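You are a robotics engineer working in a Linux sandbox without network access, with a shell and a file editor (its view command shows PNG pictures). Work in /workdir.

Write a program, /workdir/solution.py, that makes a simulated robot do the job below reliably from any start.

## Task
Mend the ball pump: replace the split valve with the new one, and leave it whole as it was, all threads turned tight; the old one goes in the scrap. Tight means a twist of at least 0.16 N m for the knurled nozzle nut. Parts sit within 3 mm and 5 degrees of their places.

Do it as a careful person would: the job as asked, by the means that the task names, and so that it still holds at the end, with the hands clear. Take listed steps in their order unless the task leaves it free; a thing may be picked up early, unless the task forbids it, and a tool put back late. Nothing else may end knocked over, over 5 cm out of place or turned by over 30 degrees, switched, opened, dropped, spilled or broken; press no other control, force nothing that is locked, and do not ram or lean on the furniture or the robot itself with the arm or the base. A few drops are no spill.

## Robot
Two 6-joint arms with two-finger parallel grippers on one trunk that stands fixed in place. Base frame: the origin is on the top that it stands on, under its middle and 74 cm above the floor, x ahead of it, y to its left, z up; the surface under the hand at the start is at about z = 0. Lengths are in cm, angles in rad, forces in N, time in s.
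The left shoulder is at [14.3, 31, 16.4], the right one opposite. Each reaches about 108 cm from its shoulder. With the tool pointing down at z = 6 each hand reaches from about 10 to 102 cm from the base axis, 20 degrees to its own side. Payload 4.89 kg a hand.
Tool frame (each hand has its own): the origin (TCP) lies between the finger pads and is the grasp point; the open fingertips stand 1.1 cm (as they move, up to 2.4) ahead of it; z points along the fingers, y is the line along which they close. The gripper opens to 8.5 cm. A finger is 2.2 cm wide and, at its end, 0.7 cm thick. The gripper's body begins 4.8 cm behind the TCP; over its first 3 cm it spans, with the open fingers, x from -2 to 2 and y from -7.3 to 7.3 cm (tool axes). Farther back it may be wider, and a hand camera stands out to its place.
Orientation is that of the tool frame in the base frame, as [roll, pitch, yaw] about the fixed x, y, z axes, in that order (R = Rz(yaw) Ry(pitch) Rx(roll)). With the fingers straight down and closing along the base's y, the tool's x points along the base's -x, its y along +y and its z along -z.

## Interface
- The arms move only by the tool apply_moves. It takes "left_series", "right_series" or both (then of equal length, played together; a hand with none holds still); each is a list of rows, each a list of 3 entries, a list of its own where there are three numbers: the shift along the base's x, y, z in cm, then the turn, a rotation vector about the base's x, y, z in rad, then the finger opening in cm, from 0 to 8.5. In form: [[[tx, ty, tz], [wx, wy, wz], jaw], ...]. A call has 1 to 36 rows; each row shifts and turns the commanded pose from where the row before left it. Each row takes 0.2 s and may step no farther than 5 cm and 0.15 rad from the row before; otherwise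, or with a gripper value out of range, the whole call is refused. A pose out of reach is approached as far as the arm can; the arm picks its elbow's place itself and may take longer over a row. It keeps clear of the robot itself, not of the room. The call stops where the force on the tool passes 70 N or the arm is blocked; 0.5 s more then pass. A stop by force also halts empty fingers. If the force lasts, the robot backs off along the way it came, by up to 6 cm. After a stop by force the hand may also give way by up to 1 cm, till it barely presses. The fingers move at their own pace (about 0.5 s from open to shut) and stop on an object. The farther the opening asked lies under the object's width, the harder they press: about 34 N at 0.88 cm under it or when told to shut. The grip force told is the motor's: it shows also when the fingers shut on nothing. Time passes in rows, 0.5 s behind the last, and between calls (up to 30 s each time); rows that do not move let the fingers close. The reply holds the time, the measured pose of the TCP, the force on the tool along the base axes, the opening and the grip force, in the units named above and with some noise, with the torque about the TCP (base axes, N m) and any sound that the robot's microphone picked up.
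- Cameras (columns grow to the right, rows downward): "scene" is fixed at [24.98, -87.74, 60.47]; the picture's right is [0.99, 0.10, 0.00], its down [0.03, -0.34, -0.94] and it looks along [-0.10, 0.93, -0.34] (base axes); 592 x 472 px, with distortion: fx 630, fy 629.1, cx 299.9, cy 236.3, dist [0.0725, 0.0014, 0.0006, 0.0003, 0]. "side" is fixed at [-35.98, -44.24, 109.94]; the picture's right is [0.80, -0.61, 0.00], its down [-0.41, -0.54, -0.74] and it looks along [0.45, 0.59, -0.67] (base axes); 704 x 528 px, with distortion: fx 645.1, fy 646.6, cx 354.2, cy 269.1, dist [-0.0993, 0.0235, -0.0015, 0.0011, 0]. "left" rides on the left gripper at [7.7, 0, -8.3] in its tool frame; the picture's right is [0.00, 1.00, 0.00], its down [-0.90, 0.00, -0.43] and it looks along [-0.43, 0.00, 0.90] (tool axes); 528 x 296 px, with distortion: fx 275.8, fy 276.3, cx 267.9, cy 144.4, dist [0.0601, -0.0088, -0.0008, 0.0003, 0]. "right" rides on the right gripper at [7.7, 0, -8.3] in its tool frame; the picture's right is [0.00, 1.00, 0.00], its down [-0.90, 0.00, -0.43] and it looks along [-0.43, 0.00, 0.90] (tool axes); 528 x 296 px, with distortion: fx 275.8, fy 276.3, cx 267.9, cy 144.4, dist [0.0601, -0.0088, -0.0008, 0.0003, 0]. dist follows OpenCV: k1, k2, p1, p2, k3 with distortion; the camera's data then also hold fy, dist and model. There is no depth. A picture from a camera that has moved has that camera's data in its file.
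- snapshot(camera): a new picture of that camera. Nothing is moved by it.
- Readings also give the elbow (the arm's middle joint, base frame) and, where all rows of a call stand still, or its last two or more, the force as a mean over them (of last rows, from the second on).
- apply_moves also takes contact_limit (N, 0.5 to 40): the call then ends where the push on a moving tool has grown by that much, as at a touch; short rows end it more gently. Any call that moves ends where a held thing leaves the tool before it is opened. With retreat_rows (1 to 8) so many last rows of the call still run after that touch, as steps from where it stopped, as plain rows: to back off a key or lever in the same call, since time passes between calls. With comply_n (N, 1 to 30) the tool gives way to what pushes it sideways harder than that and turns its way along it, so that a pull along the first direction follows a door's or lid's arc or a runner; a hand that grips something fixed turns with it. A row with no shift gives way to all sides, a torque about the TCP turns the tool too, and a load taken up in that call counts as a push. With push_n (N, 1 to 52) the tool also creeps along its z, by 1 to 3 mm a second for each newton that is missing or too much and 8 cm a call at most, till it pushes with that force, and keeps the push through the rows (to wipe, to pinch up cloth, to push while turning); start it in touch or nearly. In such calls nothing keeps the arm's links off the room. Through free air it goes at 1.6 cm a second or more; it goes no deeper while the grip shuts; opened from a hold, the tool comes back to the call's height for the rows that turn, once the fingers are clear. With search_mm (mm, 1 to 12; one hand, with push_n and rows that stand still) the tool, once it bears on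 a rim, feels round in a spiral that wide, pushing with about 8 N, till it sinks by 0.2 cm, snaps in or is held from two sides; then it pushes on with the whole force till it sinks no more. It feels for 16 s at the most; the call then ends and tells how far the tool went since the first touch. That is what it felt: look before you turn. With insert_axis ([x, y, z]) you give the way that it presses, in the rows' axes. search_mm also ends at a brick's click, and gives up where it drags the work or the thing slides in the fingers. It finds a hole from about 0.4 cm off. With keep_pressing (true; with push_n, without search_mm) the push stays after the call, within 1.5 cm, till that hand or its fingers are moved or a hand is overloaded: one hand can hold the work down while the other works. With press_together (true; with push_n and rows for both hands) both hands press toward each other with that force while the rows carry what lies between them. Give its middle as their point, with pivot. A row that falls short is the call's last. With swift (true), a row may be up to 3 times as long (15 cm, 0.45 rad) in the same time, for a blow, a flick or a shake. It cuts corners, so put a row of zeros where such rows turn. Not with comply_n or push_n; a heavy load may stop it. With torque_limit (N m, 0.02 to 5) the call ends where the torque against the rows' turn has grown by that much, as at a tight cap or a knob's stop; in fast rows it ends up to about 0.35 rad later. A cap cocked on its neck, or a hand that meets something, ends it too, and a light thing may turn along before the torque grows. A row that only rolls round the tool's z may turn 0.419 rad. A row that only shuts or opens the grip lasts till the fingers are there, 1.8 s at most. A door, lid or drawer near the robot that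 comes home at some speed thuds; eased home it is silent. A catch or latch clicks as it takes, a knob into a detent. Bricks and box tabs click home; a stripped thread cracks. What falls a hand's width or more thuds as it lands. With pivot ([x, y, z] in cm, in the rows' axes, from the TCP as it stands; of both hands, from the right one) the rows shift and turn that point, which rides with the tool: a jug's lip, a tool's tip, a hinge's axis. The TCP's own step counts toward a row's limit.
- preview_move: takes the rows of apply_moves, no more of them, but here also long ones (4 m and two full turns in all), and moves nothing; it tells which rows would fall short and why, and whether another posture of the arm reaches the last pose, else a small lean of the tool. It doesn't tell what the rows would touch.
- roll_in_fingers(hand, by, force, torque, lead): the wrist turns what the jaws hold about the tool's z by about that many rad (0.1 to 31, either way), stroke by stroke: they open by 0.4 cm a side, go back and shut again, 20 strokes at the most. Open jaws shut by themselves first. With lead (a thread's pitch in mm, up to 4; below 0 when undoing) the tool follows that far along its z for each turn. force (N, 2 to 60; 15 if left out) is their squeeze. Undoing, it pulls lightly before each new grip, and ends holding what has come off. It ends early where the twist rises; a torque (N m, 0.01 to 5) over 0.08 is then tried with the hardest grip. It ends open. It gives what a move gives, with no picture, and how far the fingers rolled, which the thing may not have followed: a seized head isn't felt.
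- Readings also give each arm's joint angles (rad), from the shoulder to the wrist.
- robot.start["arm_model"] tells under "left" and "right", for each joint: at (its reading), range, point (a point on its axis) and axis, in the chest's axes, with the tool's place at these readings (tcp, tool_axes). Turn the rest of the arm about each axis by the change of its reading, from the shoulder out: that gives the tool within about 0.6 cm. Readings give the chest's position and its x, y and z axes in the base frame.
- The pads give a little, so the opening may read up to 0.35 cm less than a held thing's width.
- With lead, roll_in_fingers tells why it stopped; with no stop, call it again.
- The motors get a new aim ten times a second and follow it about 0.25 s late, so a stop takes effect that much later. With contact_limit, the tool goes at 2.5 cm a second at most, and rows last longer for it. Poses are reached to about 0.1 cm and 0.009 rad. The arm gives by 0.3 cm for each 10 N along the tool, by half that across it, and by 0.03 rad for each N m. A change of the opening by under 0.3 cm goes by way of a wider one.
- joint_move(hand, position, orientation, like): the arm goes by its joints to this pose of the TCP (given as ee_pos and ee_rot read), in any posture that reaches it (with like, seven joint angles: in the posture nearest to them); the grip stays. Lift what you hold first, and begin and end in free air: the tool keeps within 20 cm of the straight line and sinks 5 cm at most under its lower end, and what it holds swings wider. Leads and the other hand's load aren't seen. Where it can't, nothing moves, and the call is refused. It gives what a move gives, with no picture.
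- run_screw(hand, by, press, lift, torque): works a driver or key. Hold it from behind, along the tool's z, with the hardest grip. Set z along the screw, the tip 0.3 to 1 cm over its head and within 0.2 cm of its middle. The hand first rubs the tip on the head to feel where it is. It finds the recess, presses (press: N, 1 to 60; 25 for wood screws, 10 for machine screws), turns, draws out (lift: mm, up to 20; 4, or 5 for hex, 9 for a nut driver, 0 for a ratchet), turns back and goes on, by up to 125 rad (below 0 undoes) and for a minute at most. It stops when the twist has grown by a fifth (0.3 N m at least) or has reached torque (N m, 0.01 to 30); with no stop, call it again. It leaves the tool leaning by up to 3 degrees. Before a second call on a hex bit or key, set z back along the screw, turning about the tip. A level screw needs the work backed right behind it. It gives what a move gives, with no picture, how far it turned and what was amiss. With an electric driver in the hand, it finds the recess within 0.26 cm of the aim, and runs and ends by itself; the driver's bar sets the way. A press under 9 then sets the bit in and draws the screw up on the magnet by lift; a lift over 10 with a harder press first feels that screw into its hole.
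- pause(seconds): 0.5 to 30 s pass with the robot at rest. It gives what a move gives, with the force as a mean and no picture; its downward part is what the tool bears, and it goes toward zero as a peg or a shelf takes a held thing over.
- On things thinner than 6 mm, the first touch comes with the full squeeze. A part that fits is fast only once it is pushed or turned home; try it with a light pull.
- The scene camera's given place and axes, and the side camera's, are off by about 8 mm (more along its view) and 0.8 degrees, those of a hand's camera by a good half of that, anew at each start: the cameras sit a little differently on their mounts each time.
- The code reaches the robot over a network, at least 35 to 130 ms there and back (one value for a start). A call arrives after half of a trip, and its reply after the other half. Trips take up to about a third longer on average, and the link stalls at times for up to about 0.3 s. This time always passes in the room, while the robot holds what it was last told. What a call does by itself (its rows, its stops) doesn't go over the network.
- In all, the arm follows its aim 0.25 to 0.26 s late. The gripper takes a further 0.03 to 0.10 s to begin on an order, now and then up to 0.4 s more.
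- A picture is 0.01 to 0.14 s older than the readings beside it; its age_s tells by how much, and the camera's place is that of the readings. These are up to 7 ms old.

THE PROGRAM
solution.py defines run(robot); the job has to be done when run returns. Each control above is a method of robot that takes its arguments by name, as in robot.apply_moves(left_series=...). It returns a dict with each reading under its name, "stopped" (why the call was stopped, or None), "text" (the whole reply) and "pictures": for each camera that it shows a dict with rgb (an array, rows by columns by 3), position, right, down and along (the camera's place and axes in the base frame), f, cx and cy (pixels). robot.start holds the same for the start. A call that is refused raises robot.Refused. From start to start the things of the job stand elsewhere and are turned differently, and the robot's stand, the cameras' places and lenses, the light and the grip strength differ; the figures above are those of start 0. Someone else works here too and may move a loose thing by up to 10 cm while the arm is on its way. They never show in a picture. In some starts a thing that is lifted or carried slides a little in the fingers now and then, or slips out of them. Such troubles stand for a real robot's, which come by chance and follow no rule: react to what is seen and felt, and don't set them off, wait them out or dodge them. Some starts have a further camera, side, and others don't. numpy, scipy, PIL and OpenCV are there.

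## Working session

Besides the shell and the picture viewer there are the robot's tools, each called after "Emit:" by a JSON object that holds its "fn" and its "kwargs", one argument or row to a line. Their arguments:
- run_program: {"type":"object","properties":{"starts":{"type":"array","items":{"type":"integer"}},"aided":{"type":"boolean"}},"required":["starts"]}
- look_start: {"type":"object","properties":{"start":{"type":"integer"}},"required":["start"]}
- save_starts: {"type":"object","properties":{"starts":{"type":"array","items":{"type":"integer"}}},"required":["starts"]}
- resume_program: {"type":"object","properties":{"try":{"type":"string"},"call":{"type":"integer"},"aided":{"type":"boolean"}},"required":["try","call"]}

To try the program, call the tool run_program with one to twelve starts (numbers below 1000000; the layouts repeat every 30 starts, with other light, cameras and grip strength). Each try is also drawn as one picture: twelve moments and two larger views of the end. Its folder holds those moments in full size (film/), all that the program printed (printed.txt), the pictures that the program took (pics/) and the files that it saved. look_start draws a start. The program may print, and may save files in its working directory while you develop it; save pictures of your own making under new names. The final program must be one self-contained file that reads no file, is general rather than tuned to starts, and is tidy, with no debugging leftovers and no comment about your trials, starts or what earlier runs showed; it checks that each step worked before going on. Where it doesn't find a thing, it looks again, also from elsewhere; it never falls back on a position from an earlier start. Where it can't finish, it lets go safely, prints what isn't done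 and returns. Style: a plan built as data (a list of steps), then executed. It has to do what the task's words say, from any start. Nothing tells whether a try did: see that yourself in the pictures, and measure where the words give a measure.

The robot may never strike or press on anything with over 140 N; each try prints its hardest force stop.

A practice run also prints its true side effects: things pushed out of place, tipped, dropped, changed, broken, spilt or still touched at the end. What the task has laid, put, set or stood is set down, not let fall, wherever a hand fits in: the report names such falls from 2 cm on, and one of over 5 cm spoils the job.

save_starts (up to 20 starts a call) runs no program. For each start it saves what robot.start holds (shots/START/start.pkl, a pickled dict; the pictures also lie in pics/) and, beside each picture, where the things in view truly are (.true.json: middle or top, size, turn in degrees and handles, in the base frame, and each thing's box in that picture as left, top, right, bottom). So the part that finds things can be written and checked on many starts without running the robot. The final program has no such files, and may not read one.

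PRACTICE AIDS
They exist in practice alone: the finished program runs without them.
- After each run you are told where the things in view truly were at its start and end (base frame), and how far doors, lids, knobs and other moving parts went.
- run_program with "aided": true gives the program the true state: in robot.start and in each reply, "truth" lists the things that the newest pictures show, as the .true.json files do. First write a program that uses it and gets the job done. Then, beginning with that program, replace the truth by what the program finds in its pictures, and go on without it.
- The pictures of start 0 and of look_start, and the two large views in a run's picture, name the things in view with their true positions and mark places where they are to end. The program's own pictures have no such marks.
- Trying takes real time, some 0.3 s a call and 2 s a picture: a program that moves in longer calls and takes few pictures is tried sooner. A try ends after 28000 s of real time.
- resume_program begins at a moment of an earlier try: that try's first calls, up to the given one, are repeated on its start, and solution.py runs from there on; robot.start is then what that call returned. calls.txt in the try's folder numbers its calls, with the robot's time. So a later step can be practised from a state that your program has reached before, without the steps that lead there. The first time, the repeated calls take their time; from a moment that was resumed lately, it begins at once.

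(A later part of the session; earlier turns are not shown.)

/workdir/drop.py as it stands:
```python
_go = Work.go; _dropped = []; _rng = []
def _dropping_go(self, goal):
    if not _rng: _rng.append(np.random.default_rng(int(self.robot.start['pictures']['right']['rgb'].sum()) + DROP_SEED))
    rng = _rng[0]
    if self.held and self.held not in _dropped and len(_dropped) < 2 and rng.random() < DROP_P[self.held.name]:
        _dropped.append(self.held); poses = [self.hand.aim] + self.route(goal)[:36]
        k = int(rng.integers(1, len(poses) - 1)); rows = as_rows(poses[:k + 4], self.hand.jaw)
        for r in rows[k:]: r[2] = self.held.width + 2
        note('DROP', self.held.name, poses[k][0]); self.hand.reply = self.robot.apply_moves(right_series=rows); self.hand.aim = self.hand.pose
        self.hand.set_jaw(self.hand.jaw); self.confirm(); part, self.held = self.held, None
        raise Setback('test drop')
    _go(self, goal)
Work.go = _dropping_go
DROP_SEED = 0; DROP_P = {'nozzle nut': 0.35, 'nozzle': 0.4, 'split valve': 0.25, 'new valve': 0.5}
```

View /workdir/v/a.png

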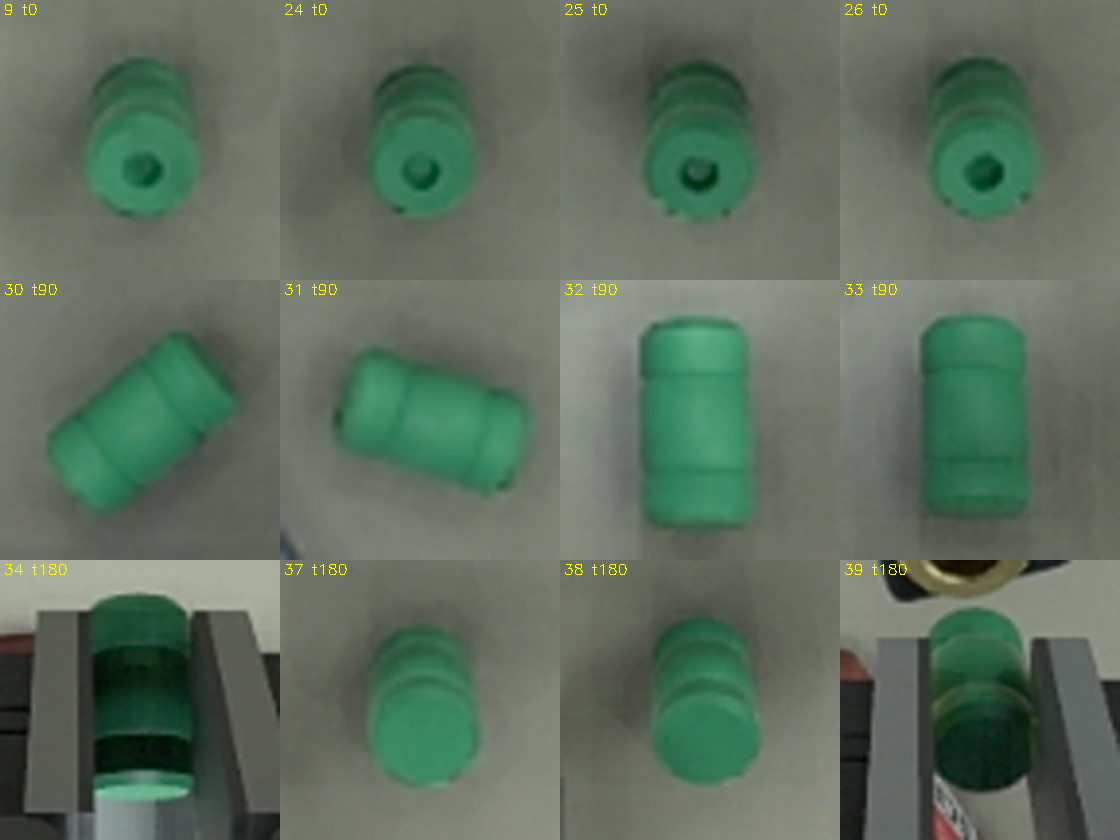

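```bash
cd /workdir && cat build.sh && wc -l src/*.py drop.py && cat src/motion.py src/things.py
```

```text
#!/bin/sh
# build.sh final | dev [experiment file]
cd /workdir
cat src/motion.py src/things.py src/vision.py src/job.py > solution.py
[ "$1" = dev ] && cat src/dev.py $2 >> solution.py
python3 -c "import ast;ast.parse(open('solution.py').read())" && wc -l solution.py
  147 src/collect.py
   67 src/dev.py
  651 src/job.py
  273 src/motion.py
  197 src/things.py
  395 src/vision.py
   14 drop.py
 1744 total
from collections import Counter, namedtuple
from dataclasses import dataclass
from itertools import combinations, product

import cv2
import numpy as np
from scipy.optimize import least_squares
from scipy.spatial.transform import Rotation

UP = np.array([0.0, 0.0, 1.0])


class Setback(Exception):
    """An attempt at a step has not worked."""


# ---------------------------------------------------------------- geometry

def unit(v):
    return np.asarray(v, float) / np.linalg.norm(v)


def turn(vector):
    return Rotation.from_rotvec(vector).as_matrix()


def turn_between(a, b):
    """Rotation vector that takes the orientation a to b."""
    return Rotation.from_matrix(b @ a.T).as_rotvec()


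def level(angle):
    return np.array([np.cos(angle), np.sin(angle), 0.0])


def at_height(p, z):
    return np.array([p[0], p[1], z], float)


def raised(pose, height):
    return pose[0] + height * UP, pose[1]


def backed(pose, distance):
    return pose[0] - distance * pose[1][:, 2], pose[1]


def apart(a, b):
    """Distance of two points as seen from above."""
    return float(np.hypot(a[0] - b[0], a[1] - b[1]))


def pointing_down(heading, lean=0.0):
    """Tool orientation whose camera faces `heading`, the fingers leant that way by `lean`."""
    return turn(heading * UP) @ turn([0, -lean, 0]) @ np.diag([-1.0, 1.0, -1.0])


class Block:
    """An obstacle: a box whose upright edges may be rounded, up to a cylinder."""

    def __init__(self, centre, half, radius=0.0, axes=np.eye(3)):
        self.centre, self.half = np.array(centre, float), np.array(half, float)
        self.radius, self.axes = radius, axes

    def distance(self, points):
        q = np.abs((points - self.centre) @ self.axes) - self.half
        flat = np.hypot(np.maximum(q[:, 0], 0), np.maximum(q[:, 1], 0))
        flat += np.minimum(q[:, :2].max(axis=1), 0) - self.radius
        outside = np.hypot(np.maximum(flat, 0), np.maximum(q[:, 2], 0))
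        return outside + np.minimum(np.maximum(flat, q[:, 2]), 0)

    def outline(self):
        """Points that span it."""
        corners = np.array(list(product((-1, 1), repeat=3))) * self.half
        rim = self.radius * np.array([level(k * np.pi / 6) for k in range(12)])
        return self.centre + (corners[:, None] + rim).reshape(-1, 3) @ self.axes.T


def column(p, radius, height):
    return Block(at_height(p, height / 2), [0, 0, height / 2], radius)


# ---------------------------------------------------------------- the robot's own build

RIGHT_FOOT, LEFT_FOOT = np.array([6.0, -42.0, 0.0]), np.array([6.0, 42.0, 0.0])
SHOULDER = RIGHT_FOOT + 16.4 * UP
UPPER_ARM, FOREARM, STRETCH_LIMIT = 42.5, 39.2, 80.7
WRIST_ASIDE, WRIST_LINK, TOOL_LENGTH = 13.4, 10.0, 24.2
ROLL_LIMIT = 2.85
FINGERTIP = 2.38
WIDE_OPEN = 8.5
ROBOT_BLOCKS = [
    column(LEFT_FOOT, 7.6, 24),
    column([0, 0], 5.6, 8),
    Block([-2.5, 0, 9.5], [10, 3.3, 1.8]),
    Block([-8, 0, 42], [0, 0, 34], 2.6, turn([0, -0.23, 0])),
]


def wrist_axes(p, z):
    """The right arm's sideways axis and its last link but one, for a tool at p along z."""
    reach = p - TOOL_LENGTH * z - RIGHT_FOOT
    pan = np.arctan2(reach[1], reach[0]) - np.arcsin(min(1, WRIST_ASIDE / np.hypot(*reach[:2])))
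    aside = level(pan + np.pi / 2)
    return aside, unit(np.cross(z, aside))


def arm_span(p, R):
    """From the right shoulder to the far end of the forearm."""
    aside, link = wrist_axes(p, R[:, 2])
    return p - TOOL_LENGTH * R[:, 2] - WRIST_LINK * link - WRIST_ASIDE * aside - SHOULDER


def within_reach(pose):
    """The pose, drawn toward the shoulder if the arm doesn't get that far."""
    span = arm_span(*pose)
    return pose[0] - max(0, np.linalg.norm(span) - STRETCH_LIMIT) * unit(span), pose[1]


def wrist_roll(p, R):
    link = wrist_axes(p, R[:, 2])[1]
    return np.arctan2(np.cross(R[:, 0], link) @ R[:, 2], -link @ R[:, 0])


def between(a, b, share):
    """The pose a share of the way from a to b that keeps the wrist's roll inside its range."""
    p = a[0] + share * (b[0] - a[0])
    z = unit(a[1][:, 2] + share * (b[1][:, 2] - a[1][:, 2]))
    roll = (1 - share) * wrist_roll(*a) + share * wrist_roll(*b)
    x = -turn(roll * z) @ wrist_axes(p, z)[1]
    return p, np.column_stack([x, np.cross(z, x), z])


def poses_along(a, b, step=4.0, eased=False):
    """The rows' poses from a to b; eased, they start and end slowly."""
    spin = max(np.linalg.norm(turn_between(a[1], b[1])), abs(wrist_roll(*b) - wrist_roll(*a)))
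    count = int(np.ceil(max(np.linalg.norm(b[0] - a[0]) / step, spin / 0.14, 0.1) * (1.5 if eased else 1)))
    while True:
        shares = np.arange(1, count) / count
        if eased:
            shares = shares ** 2 * (3 - 2 * shares)
        poses = [a] + [between(a, b, share) for share in shares] + [b]
        if all(np.linalg.norm(turn_between(u[1], v[1])) < 0.145 for u, v in zip(poses, poses[1:])):
            return poses[1:]
        count += 1 + count // 8


def finger_balls(p, R, jaw):
    """Balls (x, y, z, radius) that fill the two pads."""
    tip = FINGERTIP - 1.3 * (jaw / WIDE_OPEN) ** 3
    balls = np.array([[x, side * (jaw / 2 + 0.4), tip - back, 0.5]
                      for side in (-1, 1) for x in (-0.65, 0.65) for back in (0.5, 1.5, 2.5)])
    return np.column_stack([balls[:, :3] @ R.T + p, balls[:, 3]])


def body_balls(p, R, jaw):
    """Balls (x, y, z, radius) that fill the right gripper behind its pads, the wrist and the forearm."""
    balls = [[0, 0, -7, 2.4], [8.2, 0, -9.8, 2.1], [5.3, 0, -11, 1.2], [-4.2, 0, -10.2, 2.2]]
    balls += [[0, 0, z, 4.0] for z in (-12, -15, -18, -21, -24, -27)]
    for side in (-1, 1):
        balls += [[0, side * (jaw / 2 + 1.3), -2.8, 1.9], [0, side * (jaw / 4 + 3.3), -5.2, 2.0],
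                  [0, side * 4.6, -8, 2.1]]
    balls = np.array(balls, float)
    balls[:, :3] = balls[:, :3] @ R.T + p
    aside, link = wrist_axes(p, R[:, 2])
    span = arm_span(p, R)
    inner, length = SHOULDER + span, np.linalg.norm(span)
    outer = inner + WRIST_ASIDE * aside
    bend = np.arccos(np.clip((FOREARM ** 2 + length ** 2 - UPPER_ARM ** 2) / (2 * FOREARM * length), -1, 1))
    to_elbow = -turn(bend * aside) @ unit(span)
    links = [outer + k * link for k in (-2, 4)] + [inner + k * aside for k in (-1.5, 4, 9)]
    links += [inner + k * to_elbow for k in range(6, 36, 6)]
    return np.vstack([balls, np.column_stack([links, np.full(len(links), 4.6)])])


def gap(balls, blocks):
    return min([(b.distance(balls[:, :3]) - balls[:, 3]).min() for b in blocks], default=np.inf)


def tool_pose(model, joints):
    """The tool's pose in the chest's axes at these joint angles."""
    R, p = np.eye(3), np.zeros(3)
    for axis, point, change in zip(model['axis'], model['point'], np.subtract(joints, model['at'])):
        step = turn(change * np.array(axis))
        p, R = p + R @ (point - step @ point), R @ step
    return p + R @ model['tcp'], R @ np.transpose(model['tool_axes'])


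def as_rows(poses, jaw):
    return [[(b[0] - a[0]).tolist(), turn_between(a[1], b[1]).tolist(), float(jaw)]
            for a, b in zip(poses, poses[1:])]


class Hand:
    """One arm. It keeps track of the commanded pose, from which the rows count."""

    def __init__(self, robot, side):
        self.robot, self.side, self.reply = robot, side, robot.start
        self.aim = self.pose
        self.jaw = min(WIDE_OPEN, self.reading('width'))

    def reading(self, name):
        return np.array(self.reply[f'{self.side}_{name}'], float)

    @property
    def pose(self):
        return self.reading('ee_pos'), Rotation.from_euler('xyz', self.reading('ee_rot')).as_matrix()

    @property
    def stopped(self):
        return self.reply['stopped'] or ''

    def miss(self, goal):
        p, R = self.pose
        return max(np.linalg.norm(p - goal[0]), 15 * np.linalg.norm(turn_between(goal[1], R)))

    def play(self, poses, **options):
        self.reply = self.robot.apply_moves(**{f'{self.side}_series': as_rows(poses, self.jaw)}, **options)

    def follow(self, poses, rest=1, **options):
        """Goes through the poses, then stands for `rest` rows. Tells whether it got there."""
        poses = [self.aim] + list(poses)
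        poses += [poses[-1]] * rest
        for first in range(0, len(poses) - 1, 36):
            stretch = poses[first:first + 37]
            goal = stretch[-1]
            self.play(stretch, **options)
            if not self.stopped and not options and self.miss(goal) > 0.22:
                self.play([goal] * 3)
            if self.stopped or self.miss(goal) > 0.5:
                self.aim = self.pose
                return False
            p, R = self.pose
            self.aim = goal[0] + 0.3 * (p - goal[0]), turn(0.3 * turn_between(goal[1], R)) @ goal[1]
        return True

    def move(self, p, R=None, step=3.0, **options):
        """A straight move. With a contact limit it goes at an even pace, else eased."""
        goal = np.array(p, float), self.aim[1] if R is None else R
        return self.follow(poses_along(self.aim, goal, step, eased=not options), **options)

    def can_follow(self, poses):
        """Asks the robot whether the arm gets through these poses without meeting itself."""
        poses = [self.aim] + list(poses)
        if len(poses) > 37:
            poses = [poses[i] for i in np.linspace(0, len(poses) - 1, 37).round().astype(int)]
        reply = self.robot.preview_move(**{f'{self.side}_series': as_rows(poses, self.jaw)})
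        return 'fall short' not in reply['text']

    def set_jaw(self, jaw):
        self.jaw = float(np.clip(jaw, 0, WIDE_OPEN))
        self.follow([], rest=3)

    def feel_in(self, push, width):
        """Presses down and feels round for the hole."""
        self.follow([], rest=5, push_n=push, search_mm=width)
        self.aim = self.pose

    def roll(self, **options):
        """Turns what is between the fingers, stroke by stroke. Tells how far they rolled."""
        self.reply = self.robot.roll_in_fingers(hand=self.side, **options)
        self.aim = self.pose
        return abs(self.reply['fingers rolled'])

    def sweep_joints(self, postures):
        """Goes through the postures, each joint at an even pace."""
        model = self.robot.start['arm_model'][self.side]
        poses = [tool_pose(model, self.reading('joint angles'))]
        for a, b in zip([self.reading('joint angles')] + postures, postures):
            count = max(1, int(np.abs(np.subtract(b, a)).max() / 0.055 + 1))
            poses += [tool_pose(model, q) for q in np.linspace(a, b, count + 1)[1:]]
        shift, twist = self.aim[0] - poses[0][0], self.aim[1] @ poses[0][1].T
        return self.follow([(p + shift, twist @ R) for p, R in poses[1:]])


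# ---------------------------------------------------------------- the things of the job

Place = namedtuple('Place', 'foot axis')
Solid = namedtuple('Solid', 'owner material points')


def posture(place):
    return 'upright' if place.axis[2] > 0.7 else 'inverted' if place.axis[2] < -0.7 else 'lying'


def yaw_of(vector):
    return float(np.arctan2(vector[1], vector[0]))


def circle(centre, axis, radius):
    across = unit(np.cross(axis, [1, 0, 0] if abs(axis[0]) < 0.7 else [0, 1, 0]))
    angles = np.linspace(0, 2 * np.pi, 20, endpoint=False)[:, None]
    return centre + radius * (np.cos(angles) * across + np.sin(angles) * np.cross(axis, across))


def oblong(centre, yaw, length, width):
    corners = [[i * length / 2, j * width / 2, 0] for i in (-1, 1) for j in (-1, 1)]
    return centre + corners @ turn(yaw * UP).T


@dataclass(eq=False)
class Part:
    """A turned part. Heights count from its foot."""
    name: str
    sections: list        # from the foot up: material and rings as (height, radius)
    width: float          # where the fingers hold it
    grip: float           # height of the fingertips
    seat: float           # height of its foot over the table when it is in the pump
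    rest: float = 0.0     # it lies this much over its seat until it is screwed down
    bore: tuple = ()      # radius of the hole through it, at its foot and at its top
    droop: float = 0.0    # lying on its side, its top end points down by this angle

    @property
    def height(self):
        return self.sections[-1][1][-1][0]

    @property
    def radius(self):
        return max(r for _, rings in self.sections for _, r in rings)

    @property
    def material(self):
        return self.sections[0][0]

    def middle(self, place):
        return place.foot + self.height / 2 * place.axis

    def lying(self, middle, yaw, floor):
        axis = np.cos(self.droop) * level(yaw) - np.sin(self.droop) * UP
        return Place(at_height(at_height(middle, 0) - self.height / 2 * axis, floor + self.radius), axis)

    def reversed(self, place):
        return Place(place.foot + self.height * place.axis, -place.axis)

    def outline(self, place):
        return np.vstack([circle(place.foot + h * place.axis, place.axis, r)
                          for _, rings in self.sections for h, r in rings])

    def solids(self, place, eye):
        """Its convex pieces, the one farthest from the eye first."""
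        foot, axis = place
        pieces = [Solid(self, material, np.vstack([circle(foot + h * axis, axis, r) for h, r in rings]))
                  for material, rings in self.sections]
        if (eye - self.middle(place)) @ axis < 0:
            pieces.reverse()
        if self.bore:
            ends = [circle(foot + h * axis, axis, r) for h, r in zip((0, self.height), self.bore)]
            pieces.append(Solid(self, 'hole', np.vstack(ends)))
        return pieces


VALVE_RINGS = [(0, 0.55), (0.15, 0.7), (2.25, 0.7), (2.4, 0.55)]
OLD_VALVE = Part('split valve', [('brown', VALVE_RINGS)], width=1.4, grip=1.42, seat=13.6)
NEW_VALVE = Part('new valve', [('green', VALVE_RINGS)], width=1.4, grip=1.42, seat=13.6)
NOZZLE = Part('nozzle', [('brass', [(0, 1.15), (0.25, 1.15)]),
                         ('brass', [(0.25, 0.95), (2.25, 0.95), (2.75, 0.5)]),
                         ('brass', [(2.75, 0.5), (3.7, 0.45)]),
                         ('black', [(3.7, 0.4), (4.1, 0.4), (4.9, 0.18)])],
              width=1.9, grip=0.5, seat=14.8, droop=0.11)
NUT = Part('nozzle nut', [('black', [(0, 1.62), (1.8, 1.62)])],
           width=3.25, grip=0.25, seat=13.9, rest=0.48, bore=(1.2, 1.0))
HEAD_TOP, NECK_TOP, FLANGE_TOP = 13.6, 14.8, 15.05
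PITCH_MM, THREAD_ANGLE, TIGHT_TWIST = 1.6, 6 * np.pi, 0.25
WORKING_RANGE = 36
PLATE_SIZE, HOLDER_SIZE, SCREW_SPACING = (13.2, 8.6, 0.6), (9.2, 4.4, 2.6), (11.37, 6.82, 0.8)
TRAY_SIZE, TRAY_FLOOR = (12.0, 9.0, 2.8), 0.4
LEAFLET_LEAN, LEAFLET_WIDTH, LEAFLET_LENGTH = 0.49, 42.0, 30.0


def pump_solids(spot, yaw, stack, eye, lift=0.0):
    """The pump's head with these parts on it, the last one raised by `lift`, in the order of painting."""
    def drum(owner, material, radius, low, high):
        return Solid(owner, material, np.vstack([circle(at_height(spot, z), UP, radius) for z in (low, high)]))

    head = [oblong(at_height(spot, z), yaw, 3.3, 3.3) for z in (12.6, HEAD_TOP)]
    solids = [Solid('head', 'black', np.vstack(head)), drum('neck', 'brass', 1.2, HEAD_TOP, NECK_TOP),
              drum('bore', 'dark', 0.75, NECK_TOP, NECK_TOP)]
    for part in stack:
        foot = at_height(spot, part.seat + (lift if part is stack[-1] else 0))
        if part is NOZZLE:
            solids += NOZZLE.solids(Place(foot, UP), eye)
        elif part is NUT:
            top = foot[2] + NUT.height
            solids += [drum(NUT, 'black', NUT.radius, foot[2], top),
                       drum(NOZZLE, 'brass', 0.95, top, max(top, NECK_TOP + 2.25))]
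            solids += NOZZLE.solids(Place(at_height(spot, NECK_TOP), UP), eye)[2:]
        else:
            solids.append(drum(part, part.material, 0.68, max(NECK_TOP, foot[2]), foot[2] + part.height - 0.07))
    return solids


def box(spot, yaw, size):
    return Block(at_height(spot, size[2] / 2), np.array(size) / 2, 0, turn(yaw * UP))


def tray_solids(x, y, yaw):
    corners = [oblong([x, y, z], yaw, TRAY_SIZE[0] - 0.2, TRAY_SIZE[1] - 0.2) for z in (0, TRAY_SIZE[2])]
    return [Solid('tray', 'red', np.vstack(corners))]


class Bench:
    """Where the things on the table were last seen."""

    def __init__(self):
        self.plate = None     # middle and yaw of the plate that holds the pump
        self.pump = None      # the pump's axis at its top, where it has some play
        self.stack = []       # the parts on the pump, from the bottom up
        self.lift = 0.0       # how far the uppermost is over its seat
        self.loose = {}       # the places of parts that are neither on the pump nor in the hand
        self.tray = None      # middle and yaw
        self.leaflet = None   # middle of the lower edge, yaw and width

    def mounted(self, part):
        """The place of a part on the pump. Upside down, the nut comes to rest with its lip on the nozzle's flange."""
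        lift = self.lift if part is self.stack[-1] and self.lift > 0.2 else 0.0
        place = Place(at_height(self.pump, part.seat + lift), UP)
        return part.reversed(place) if part is NUT and -0.35 < place.foot[2] - FLANGE_TOP < 0.2 else place

    def places(self):
        return {**self.loose, **{part: self.mounted(part) for part in self.stack}}

    def seated(self, part):
        return part in self.stack and (part is not self.stack[-1] or self.lift < part.rest + 0.25)

    def floor(self, p):
        """The height of what a thing at p stands on."""
        for thing, size, height in ((self.tray, TRAY_SIZE, TRAY_FLOOR), (self.plate, HOLDER_SIZE, HOLDER_SIZE[2]),
                                    (self.plate, PLATE_SIZE, PLATE_SIZE[2])):
            if thing and np.all(np.abs((p - thing[0]) @ turn(thing[1] * UP))[:2] < np.array(size[:2]) / 2):
                return height
        return 0.0

    def tall_things(self):
        blocks = list(ROBOT_BLOCKS)
        if self.plate:
            blocks += [column(self.pump, 2.2, HEAD_TOP), column(self.pump, 1.2, NECK_TOP)]
        if self.leaflet:
            edge, yaw, width = self.leaflet
            axes = turn(yaw * UP) @ turn([0, LEAFLET_LEAN, 0])
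            half = np.array([4.0, width / 2, LEAFLET_LENGTH / 2])
            blocks.append(Block(edge + axes @ (half * [1, 0, 1]), half, 0, axes))
        return blocks

    def screens(self):
        """Convex bodies behind which the table cannot be seen."""
        blocks = self.tall_things() + [column(self.pump, part.radius, part.seat + part.height + 0.6) for part in self.stack]
        return [block.outline() for block in blocks]

    def low_things(self):
        """Convex bodies on which a part may stand."""
        things = (self.plate, PLATE_SIZE), (self.plate, HOLDER_SIZE), (self.tray, TRAY_SIZE)
        return [box(*thing, size).outline() for thing, size in things if thing]

    def obstacles(self, but=None):
        blocks = self.tall_things()
        if self.plate:
            blocks += [box(*self.plate, PLATE_SIZE), box(*self.plate, HOLDER_SIZE)]
        if self.tray:
            middle, axes = at_height(self.tray[0], TRAY_SIZE[2] / 2), turn(self.tray[1] * UP)
            for k, side in product((0, 1), (-1, 1)):
                half = np.array(TRAY_SIZE) / 2
                centre = middle + side * (half[k] - 0.2) * axes[:, k]
                half[k] = 0.25
                blocks.append(Block(centre, half, 0, axes))
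        for part, place in self.places().items():
            if part is not but:
                middle = part.middle(place)
                reach = part.radius if posture(place) != 'lying' else max(part.radius, part.height / 2)
                blocks.append(column(middle, reach, middle[2] + (part.height / 2 if posture(place) != 'lying' else part.radius)))
        return blocks
```

```bash
cd /workdir && cat src/vision.py
```

```text
# ---------------------------------------------------------------- seeing

def ramp(x, zero, one):
    return np.clip((x - zero) / (one - zero), 0, 1)


def table_colour(rgb):
    """The commonest colour in the middle of a picture of the table."""
    pixels = cv2.blur(rgb, (5, 5))[20:190:2, 110:-110:2].reshape(-1, 3) + 1.0
    tint = np.log(pixels[:, [0, 2]] / pixels[:, [1]])
    centre = np.median(tint, axis=0)
    for reach in (0.1, 0.06, 0.04, 0.03, 0.03):
        near = np.linalg.norm(tint - centre, axis=1) < reach
        centre = tint[near].mean(axis=0)
    return np.median(pixels[near, 1]) * np.exp([centre[0], 0, centre[1]])


class Camera:
    """The right hand's camera: its lens, its mount on the tool and how the table looks to it."""

    def __init__(self, picture, tool):
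        p, R = tool
        self.focal = np.array([picture['f'], picture['fy']])
        self.centre = np.array([picture['cx'], picture['cy']])
        self.distortion = np.array(picture['dist'], float)
        self.given = ((picture['position'] - p) @ R,
                      R.T @ np.column_stack([picture[name] for name in ('right', 'down', 'along')]))
        self.table = table_colour(picture['rgb'])
        self.correct(np.zeros(6))

    def correct(self, error):
        self.place, self.axes = self.given[0] + error[:3], self.given[1] @ turn(error[3:6])

    def pose_to_see(self, target, distance, heading, slant):
        """The tool pose from which the target, seen at this slant from the vertical, is clear of the fingers."""
        sight = self.axes @ unit([0, -0.1, 1])
        R = pointing_down(heading, slant - np.arctan2(-sight[0], sight[2]))
        return target - R @ (self.place + distance * sight), R


class View:
    """One picture, and the means to measure in it."""

    def __init__(self, camera, rgb, tool, jaw):
        self.camera, self.rgb, self.tool = camera, rgb, tool
        self.size = rgb.shape[:2]
        self.hidden = self.cover(self.fingers(jaw))
        self.maps = {}

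    @property
    def eye(self):
        return self.tool[0] + self.tool[1] @ self.camera.place

    def depth(self, points):
        return (points - self.eye) @ self.tool[1] @ self.camera.axes[:, 2]

    def project(self, points):
        q = (points - self.eye) @ self.tool[1] @ self.camera.axes
        x, y = np.moveaxis(q[..., :2] / np.maximum(q[..., 2:], 0.5), -1, 0)
        k1, k2, p1, p2, k3 = self.camera.distortion
        rr = np.minimum(x * x + y * y, 2.0)
        gain = 1 + rr * (k1 + rr * (k2 + rr * k3)) + 2 * (p1 * y + p2 * x)
        return np.stack([x * gain + p2 * rr, y * gain + p1 * rr], -1) * self.camera.focal + self.camera.centre

    def rays(self, pixels):
        flat = (np.reshape(pixels, (-1, 1, 2)) - self.camera.centre) / self.camera.focal
        flat = cv2.undistortPoints(flat, np.eye(3), self.camera.distortion)[:, 0]
        rays = np.column_stack([flat, np.ones(len(flat))]) @ (self.tool[1] @ self.camera.axes).T
        return rays / np.linalg.norm(rays, axis=1, keepdims=True)

    def on_level(self, pixels, z):
        rays = self.rays(pixels)
        return self.eye + rays * (z - self.eye[2]) / np.minimum(rays[:, 2:], -0.05)

    def from_above(self, image, centre, z, reach, step):
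        """The image laid on the level z round the centre: rows along y, columns along x."""
        ticks = np.arange(-round(reach / step), round(reach / step) + 1) * step
        grid = np.stack(np.meshgrid(centre[0] + ticks, centre[1] + ticks, [z]), -1)[:, :, 0]
        pixels = self.project(grid).astype(np.float32)
        return cv2.remap(image.astype(np.float32), pixels[..., 0], pixels[..., 1], cv2.INTER_LINEAR)

    def fingers(self, jaw):
        """Convex pieces round the gripper's pads and links."""
        tip = FINGERTIP - 1.3 * (jaw / WIDE_OPEN) ** 3
        pad = [(0.05, tip + 0.15), (0.95, tip + 0.15), (1.5, tip - 2.5), (0.05, -3)]
        link = [(0.1, tip - 2.4), (2.9, tip - 2.6), (5.2, tip - 5.5), (5, -6), (0.1, -6)]
        p, R = self.tool
        return [p + np.array([[x, side * (jaw / 2 + y), z] for y, z in outline for x in (-1.3, 1.3)]) @ R.T
                for side in (-1, 1) for outline in (pad, link)]

    def cover(self, bodies):
        """The pixels that these convex bodies cover. What is behind the camera is cut off."""
        mask = np.zeros(self.size, np.uint8)
        for points in bodies:
            ahead = self.depth(points)[:, None] - 1
            seen = ahead[:, 0] > 0
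            if seen.any():
                share = ahead[seen, None] / (ahead[seen, None] - ahead[~seen])
                cuts = points[seen, None] + share * (points[~seen] - points[seen, None])
                pixels = self.project(np.vstack([points[seen], cuts.reshape(-1, 3)]))
                cv2.fillConvexPoly(mask, cv2.convexHull(pixels.round().astype(np.int32)), 1)
        return mask > 0

    def likeness(self, material):
        """For each pixel, from 0 to 1, how much it looks like this material."""
        if material not in self.maps:
            colour = cv2.GaussianBlur((self.rgb / self.camera.table).astype(np.float32), (0, 0), 0.7) + 0.02
            red, blue = np.log(colour[..., 0] / colour[..., 1]), np.log(colour[..., 2] / colour[..., 1])
            light = colour.max(axis=2)
            around = cv2.blur(cv2.dilate(np.minimum(light, 1), np.ones((31, 31))), (31, 31))
            dark = ramp(light / np.maximum(around, 0.5), 0.55, 0.3)
            tests = {
                'table': [ramp(abs(red), 0.09, 0.05), ramp(abs(blue + 0.04), 0.13, 0.09), ramp(light, 0.25, 0.35)],
                'green': [ramp(red, -0.2, -0.55), ramp(blue, 0.0, -0.15)],
                'red': [ramp(red, 0.25, 0.5), ramp(blue, -0.35, -0.2)],
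                'blue': [ramp(blue, 0.25, 0.35), ramp(red, -0.15, -0.3)],
                'brass': [ramp(blue, -0.12, -0.34), ramp(abs(red - 0.1), 0.3, 0.17), ramp(light, 0.08, 0.16)],
                'brown': [ramp(red, 0.03, 0.11), ramp(red, 0.7, 0.55), ramp(blue, -0.03, -0.11),
                          ramp(blue + 1.2 * red, -0.28, -0.16)],
                'dark': [dark],
                'black': [dark, ramp(np.hypot(red, blue), 0.5, 0.3)],
            }
            self.maps = {name: np.prod(factors, axis=0) for name, factors in tests.items()}
            self.maps['hole'] = np.ones(self.size)
            self.maps['brass'] = np.maximum(self.maps['brass'], 0.6 * ramp(light, 1.15, 1.35) * (blue < -0.03))
        return self.maps[material]

    def blobs(self, material, hidden):
        """The patches of this material: their pixels, as columns and rows."""
        mask = ((self.likeness(material) > 0.5) & ~self.hidden & ~hidden).astype(np.uint8)
        count, labels, stats, _ = cv2.connectedComponentsWithStats(cv2.morphologyEx(mask, cv2.MORPH_CLOSE, np.ones((3, 3))))
        return [np.argwhere(labels == k)[:, ::-1] for k in range(1, count) if stats[k, cv2.CC_STAT_AREA] >= 12]


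class Canvas:
    """The piece of a view round a thing, on which models of the thing are painted and compared."""

    def __init__(self, view, solids, margin, hidden=False):
        self.view = view
        points = np.vstack([solid.points for solid in solids])
        pixels = view.project(points)
        border = margin * view.camera.focal[0] / np.linalg.norm(points.mean(axis=0) - view.eye) + 3
        last = np.array(view.size[::-1])
        self.corner = np.clip(pixels.min(axis=0) - border, 0, last - 2).astype(int)
        far = np.clip(pixels.max(axis=0) + border, self.corner + 2, last).astype(int)
        self.window = np.s_[self.corner[1]:far[1], self.corner[0]:far[0]]
        self.zoom = int(np.clip(300 // (far - self.corner).max(), 1, 5))
        self.open = self.enlarged(~(view.hidden | hidden))
        self.votes = {}

    def enlarged(self, image):
        return cv2.resize(image[self.window].astype(np.float32), None, fx=self.zoom, fy=self.zoom)

    def paint(self, solids):
        """For each pixel the number, from 1 on, of the solid that shows there."""
        labels = np.zeros(self.open.shape, np.uint8)
        for number, solid in enumerate(solids, 1):
            pixels = (self.view.project(solid.points) - self.corner + 0.5) * self.zoom - 0.5
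            pixels = np.clip(16 * pixels, -1e6, 1e6).round().astype(np.int32)
            if solid.material == 'hole':
                ends = [cv2.fillConvexPoly(np.zeros_like(labels), end, 1, shift=4) for end in np.split(pixels, 2)]
                labels[(ends[0] & ends[1]) > 0] = number
            else:
                cv2.fillConvexPoly(labels, cv2.convexHull(pixels), number, shift=4)
        return labels

    def balance(self, solids, owner=None):
        """The pixels that agree with the model less those that don't; of all solids, or of one owner's."""
        labels, total = self.paint(solids), 0.0
        for number, solid in enumerate(solids, 1):
            if owner in (None, solid.owner):
                if solid.material not in self.votes:
                    self.votes[solid.material] = (2 * self.enlarged(self.view.likeness(solid.material)) - 1) * self.open
                mask = cv2.compare(labels, number, cv2.CMP_EQ)
                total += cv2.countNonZero(mask) * cv2.mean(self.votes[solid.material], mask)[0]
        return total / self.zoom ** 2

    def agreement(self, solids, owner=None):
        """From -1 to 1: how well the picture bears the model out."""
        painted = np.isin(self.paint(solids), [k for k, solid in enumerate(solids, 1) if owner in (None, solid.owner)])
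        seen = max(self.open[painted].sum(), 0.6 * painted.sum(), 20 * self.zoom ** 2)
        return self.balance(solids, owner) * self.zoom ** 2 / seen

    def fit(self, model, guess, steps, halvings=5):
        """The parameters near the guess at which the model matches best."""
        best, steps = np.array(guess, float), np.array(steps, float)
        top = self.balance(model(best))
        moves = [np.array(move) for move in product((0, -1, 1), repeat=len(best)) if 0 < np.abs(move).sum() <= 2]
        for _ in range(halvings):
            for _ in range(6):
                scores = [self.balance(model(best + move * steps)) for move in moves]
                if max(scores) <= top:
                    break
                best, top = best + moves[np.argmax(scores)] * steps, max(scores)
            steps /= 2
        return best


def find_screws(view, centre, yaws, reach):
    """The holder plate's middle and yaw as this view has them, and its four screws' pixels (NaN if not seen)."""
    step, height = 0.06, SCREW_SPACING[2]
    ticks = np.arange(-11, 12) * step
    spot = ramp(np.hypot(*np.meshgrid(ticks, ticks)), 0.48, 0.36).astype(np.float32)
    light = view.from_above(view.rgb[..., :2].mean(axis=2), centre, height, reach + 8.5, step)
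    light += np.random.default_rng(0).normal(0, 4, light.shape).astype(np.float32)
    match = cv2.matchTemplate(light, spot, cv2.TM_CCOEFF_NORMED)
    middle, span = len(match) // 2, round(reach / step)
    wide = cv2.dilate(np.maximum(match, 0), np.ones((5, 5))) ** 2

    def window(image, offset, half):
        x, y = (offset[:2] / step).round().astype(int) + middle
        return image[y - half:y + half + 1, x - half:x + half + 1]

    sums = [sum(window(wide, corner, span) for corner in oblong(np.zeros(3), yaw, *SCREW_SPACING[:2])) for yaw in yaws]
    k, row, column_ = np.unravel_index(np.argmax(sums), np.shape(sums))
    shift = np.array([column_ - span, row - span, 0]) * step
    pixels = np.full((4, 2), np.nan)
    for i, corner in enumerate(oblong(shift, yaws[k], *SCREW_SPACING[:2])):
        patch = window(match, corner, 7)
        if patch.max() > 0.65:
            weights = np.maximum(patch - 0.8 * patch.max(), 0)
            offset = [(weights.sum(axis=a) * np.arange(-7, 8)).sum() / weights.sum() for a in (0, 1)]
            point = at_height(centre[:2] + ((corner[:2] / step).round() + offset) * step, height)
            pixels[i] = view.project(point)
    return at_height(centre, 0) + shift, yaws[k], pixels


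def calibrate(camera, sightings, centre, yaw):
    """Corrects the camera's mount so that all sightings of the screws agree.

    Returns the plate's middle and yaw, and the typical miss in pixels."""
    def misses(x):
        camera.correct(x)
        screws = oblong([x[6], x[7], SCREW_SPACING[2] + x[9]], x[8], *SCREW_SPACING[:2])
        seen = np.concatenate([(view.project(screws) - pixels).ravel() for view, pixels in sightings])
        return np.concatenate([seen[np.isfinite(seen)], 0.4 * x[:3], 25 * x[3:6], 3 * x[9:]])

    x = np.r_[np.zeros(6), centre[:2], yaw, 0]
    for scale in (2.0, 0.4):
        x = least_squares(misses, x, loss='cauchy', f_scale=scale).x
    return at_height(x[6:8], 0), x[8], np.median(np.abs(misses(x)[:-7]))


def points_in_space(views):
    """The points on which the features of two views agree."""
    sift, features, points = cv2.SIFT_create(contrastThreshold=0.02), [], [np.zeros((0, 3))]
    for view in views:
        grey = cv2.GaussianBlur(view.rgb[..., 1], (0, 0), 0.6) / view.camera.table[1]
        grey = np.clip(200 * np.sqrt(grey), 0, 255).astype(np.uint8)
        keys, looks = sift.detectAndCompute(grey, (~view.hidden).astype(np.uint8))
        if len(keys) > 1:
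            features.append((view.eye, view.rays([key.pt for key in keys]), np.sqrt(looks / looks.sum(axis=1)[:, None])))
    for (eye, rays, looks), (other_eye, other_rays, other_looks) in combinations(features, 2):
        distance = np.sqrt(np.maximum(2 - 2 * looks @ other_looks.T, 0))
        nearest = np.sort(distance, axis=1)
        clear = nearest[:, 0] < 0.85 * nearest[:, 1]
        a, b, base = rays[clear], other_rays[distance.argmin(axis=1)[clear]], other_eye - eye
        normal = np.cross(a, b)
        angle = np.maximum(np.linalg.norm(normal, axis=1), 1e-6)
        depth = (np.cross(base, b) * normal).sum(axis=1) / angle ** 2
        met = (angle > 0.15) & (depth > 5) & (np.abs(normal @ base) / angle < 0.004 * depth)
        points.append(eye + a[met] * depth[met, None])
    return np.vstack(points)


def find_leaflet(points, pump):
    """The leaflet as the slanted plane that holds most points: its lower edge's middle, yaw and width at the most."""
    far = np.hypot(*(points - pump)[:, :2].T)
    points = points[(points[:, 2] > 1.5) & (points[:, 2] < 27) & (far > 9) & (far < 48)]
    best = 12, None, None
    for yaw in np.arange(0, 2 * np.pi, 0.015):
        edge = points @ (level(yaw) - np.tan(LEAFLET_LEAN) * UP)
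        together = np.abs(edge[:, None] - edge) < 0.4
        counts = together.sum(axis=1) * (edge > pump @ level(yaw))
        if counts.max(initial=0) > best[0]:
            best = counts.max(), yaw, points[together[counts.argmax()]]
    _, yaw, sheet = best
    if sheet is None:
        return None
    edge = np.median(sheet @ (level(yaw) - np.tan(LEAFLET_LEAN) * UP))
    left, right = np.percentile(sheet @ level(yaw + np.pi / 2), [2, 98])
    width = max(LEAFLET_WIDTH, 2 * LEAFLET_WIDTH - (right - left))
    return edge * level(yaw) + (left + right) / 2 * level(yaw + np.pi / 2), yaw, width


def find_plate(view, bench):
    """The middle and yaw of the plate under the pump: a blue patch with four screws round it."""
    for pixels in sorted(view.blobs('blue', view.cover(bench.screens())), key=len, reverse=True)[:8]:
        guess = view.on_level(pixels.mean(axis=0), HOLDER_SIZE[2])[0]
        middle, yaw, screws = find_screws(view, guess, np.arange(0, np.pi, 0.035), 4.5)
        if np.isfinite(screws).all() and view.from_above(view.likeness('table'), middle, 1, 2.5, 0.5).mean() < 0.5:
            return middle, yaw
    return None


def find_tray(view, bench, held=()):
    """The middle and yaw of the scrap tray."""
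    hidden = view.cover(bench.screens() + list(held))
    for pixels in sorted(view.blobs('red', hidden), key=len, reverse=True)[:3]:
        (x, y), sides, angle = cv2.minAreaRect(view.on_level(pixels, 2.0)[:, :2].astype(np.float32))
        if 6 < min(sides) and 9 < max(sides) < 18:
            guess = [x, y, np.radians(angle) + (np.pi / 2 if sides[0] < sides[1] else 0)]
            canvas = Canvas(view, tray_solids(*guess), 3, hidden)
            x, y, yaw = canvas.fit(lambda q: tray_solids(*q), guess, [0.8, 0.8, 0.15], 4)
            if canvas.agreement(tray_solids(x, y, yaw)) > 0.7:
                return np.array([x, y, 0]), yaw
    return None


def refit(canvas, part, place, halvings=5):
    """The place near this one, in the same posture, at which the part best matches the picture."""
    lying = posture(place) == 'lying'

    def moved(x):
        swing, middle = turn(x[2] * UP) if lying else np.eye(3), part.middle(place)
        return Place(middle + at_height(x, 0) + swing @ (place.foot - middle), swing @ place.axis)

    steps = [0.3, 0.3, 0.2] if lying else [0.3, 0.3]
    return moved(canvas.fit(lambda x: part.solids(moved(x), canvas.view.eye), np.zeros(len(steps)), steps, halvings))


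def check_place(view, bench, part, place):
    """The part's exact place if it is still about there."""
    canvas = Canvas(view, part.solids(place, view.eye), 1.5, view.cover(bench.screens()))
    place = refit(canvas, part, place)
    return place if canvas.agreement(part.solids(place, view.eye)) > 0.45 else None


def stands_free(view, bench, part, place):
    """From 0 to 1: how much of what shows round the place is table."""
    scale = view.camera.focal[0] / np.linalg.norm(place.foot - view.eye)
    away = cv2.distanceTransform((~view.cover([part.outline(place)])).astype(np.uint8), cv2.DIST_L2, 3) / scale
    ring = (away > 0.4) & (away < 2.5) & ~view.hidden & ~view.cover(bench.screens() + bench.low_things())
    return (view.likeness('table')[ring].sum() + 5) / (ring.sum() + 5)


def sight_part(view, bench, part, near=None):
    """Where the picture may show the loose part: each place with its certainty, the best first."""
    hidden, sightings = view.cover(bench.screens()), []
    centre, reach = (bench.pump, WORKING_RANGE) if near is None else (near, 12)
    for pixels in view.blobs(part.material, hidden):
        spot = view.on_level(pixels.mean(axis=0), 1.1)[0]
        size = len(pixels) * (view.depth(spot) / view.camera.focal[0]) ** 2 / (2 * part.radius * part.height)
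        if not 0.25 < size < 3 or apart(spot, centre) > reach:
            continue
        floor = bench.floor(spot)
        spot = view.on_level(pixels.mean(axis=0), floor + 1.1)[0]
        yaws = np.arange(0, 2 * np.pi if part.droop else np.pi, np.pi / 4)
        places = [Place(at_height(spot, floor), UP)] + [part.lying(spot, yaw, floor) for yaw in yaws]
        canvas = Canvas(view, part.solids(places[0], view.eye), 3, hidden)

        def merit(place):
            return canvas.balance(part.solids(place, view.eye))

        lying = max((refit(canvas, part, place, 1) for place in places[1:]), key=merit)
        place = max(refit(canvas, part, places[0]), refit(canvas, part, lying), key=merit)
        certainty = min(canvas.agreement(part.solids(place, view.eye)), merit(place) / len(pixels))
        if near is None:
            certainty *= ramp(stands_free(view, bench, part, place), 0.55, 0.85)
        sightings.append((certainty, place))
    return sorted(sightings, key=lambda sighting: -sighting[0])


def sight_pump(view, bench, stack, held=()):
    """For this stack of parts: the pump's axis, the uppermost part's lift and the certainty."""
    def model(x):
        return pump_solids(x, bench.plate[1], stack, view.eye, x[2] if len(x) > 2 else 0)

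    hidden = cv2.dilate(view.cover(held).astype(np.uint8), np.ones((5, 5))) > 0
    guess = list(bench.pump[:2]) + ([0.2] if stack and not held else [])
    canvas = Canvas(view, model(guess), 1.6, hidden)
    x = canvas.fit(model, guess, [0.2, 0.2, 0.4][:len(guess)])
    certainty = canvas.agreement(model(x), stack[-1] if stack else 'neck')
    if not stack and not held:
        certainty = min(certainty, canvas.agreement(model(x), 'bore'))
    return at_height(x, 0), x[2] if len(x) > 2 else 0.0, certainty


def nozzle_lift(view, bench):
    """How far the nozzle's stem and tip stand over their usual height."""
    def model(x):
        return NOZZLE.solids(Place(at_height(bench.pump, NOZZLE.seat + x[0]), UP), view.eye)[2:]

    canvas = Canvas(view, model([1]), 2)
    return max((canvas.fit(model, [lift], [0.3], 3) for lift in (0, 2)), key=lambda x: canvas.balance(model(x)))[0]


def is_bare(view, spot, held):
    """Whether nothing but table shows round the spot."""
    seen = view.cover([circle(spot, UP, 2.5)]) & ~view.hidden
    seen &= cv2.dilate(view.cover(held).astype(np.uint8), np.ones((9, 9))) == 0
    things = np.max([view.likeness(material) for material in ('green', 'red', 'brass', 'brown', 'black')], axis=0)
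    return (things[seen] > 0.6).sum() <= 0.08 * seen.sum()
```

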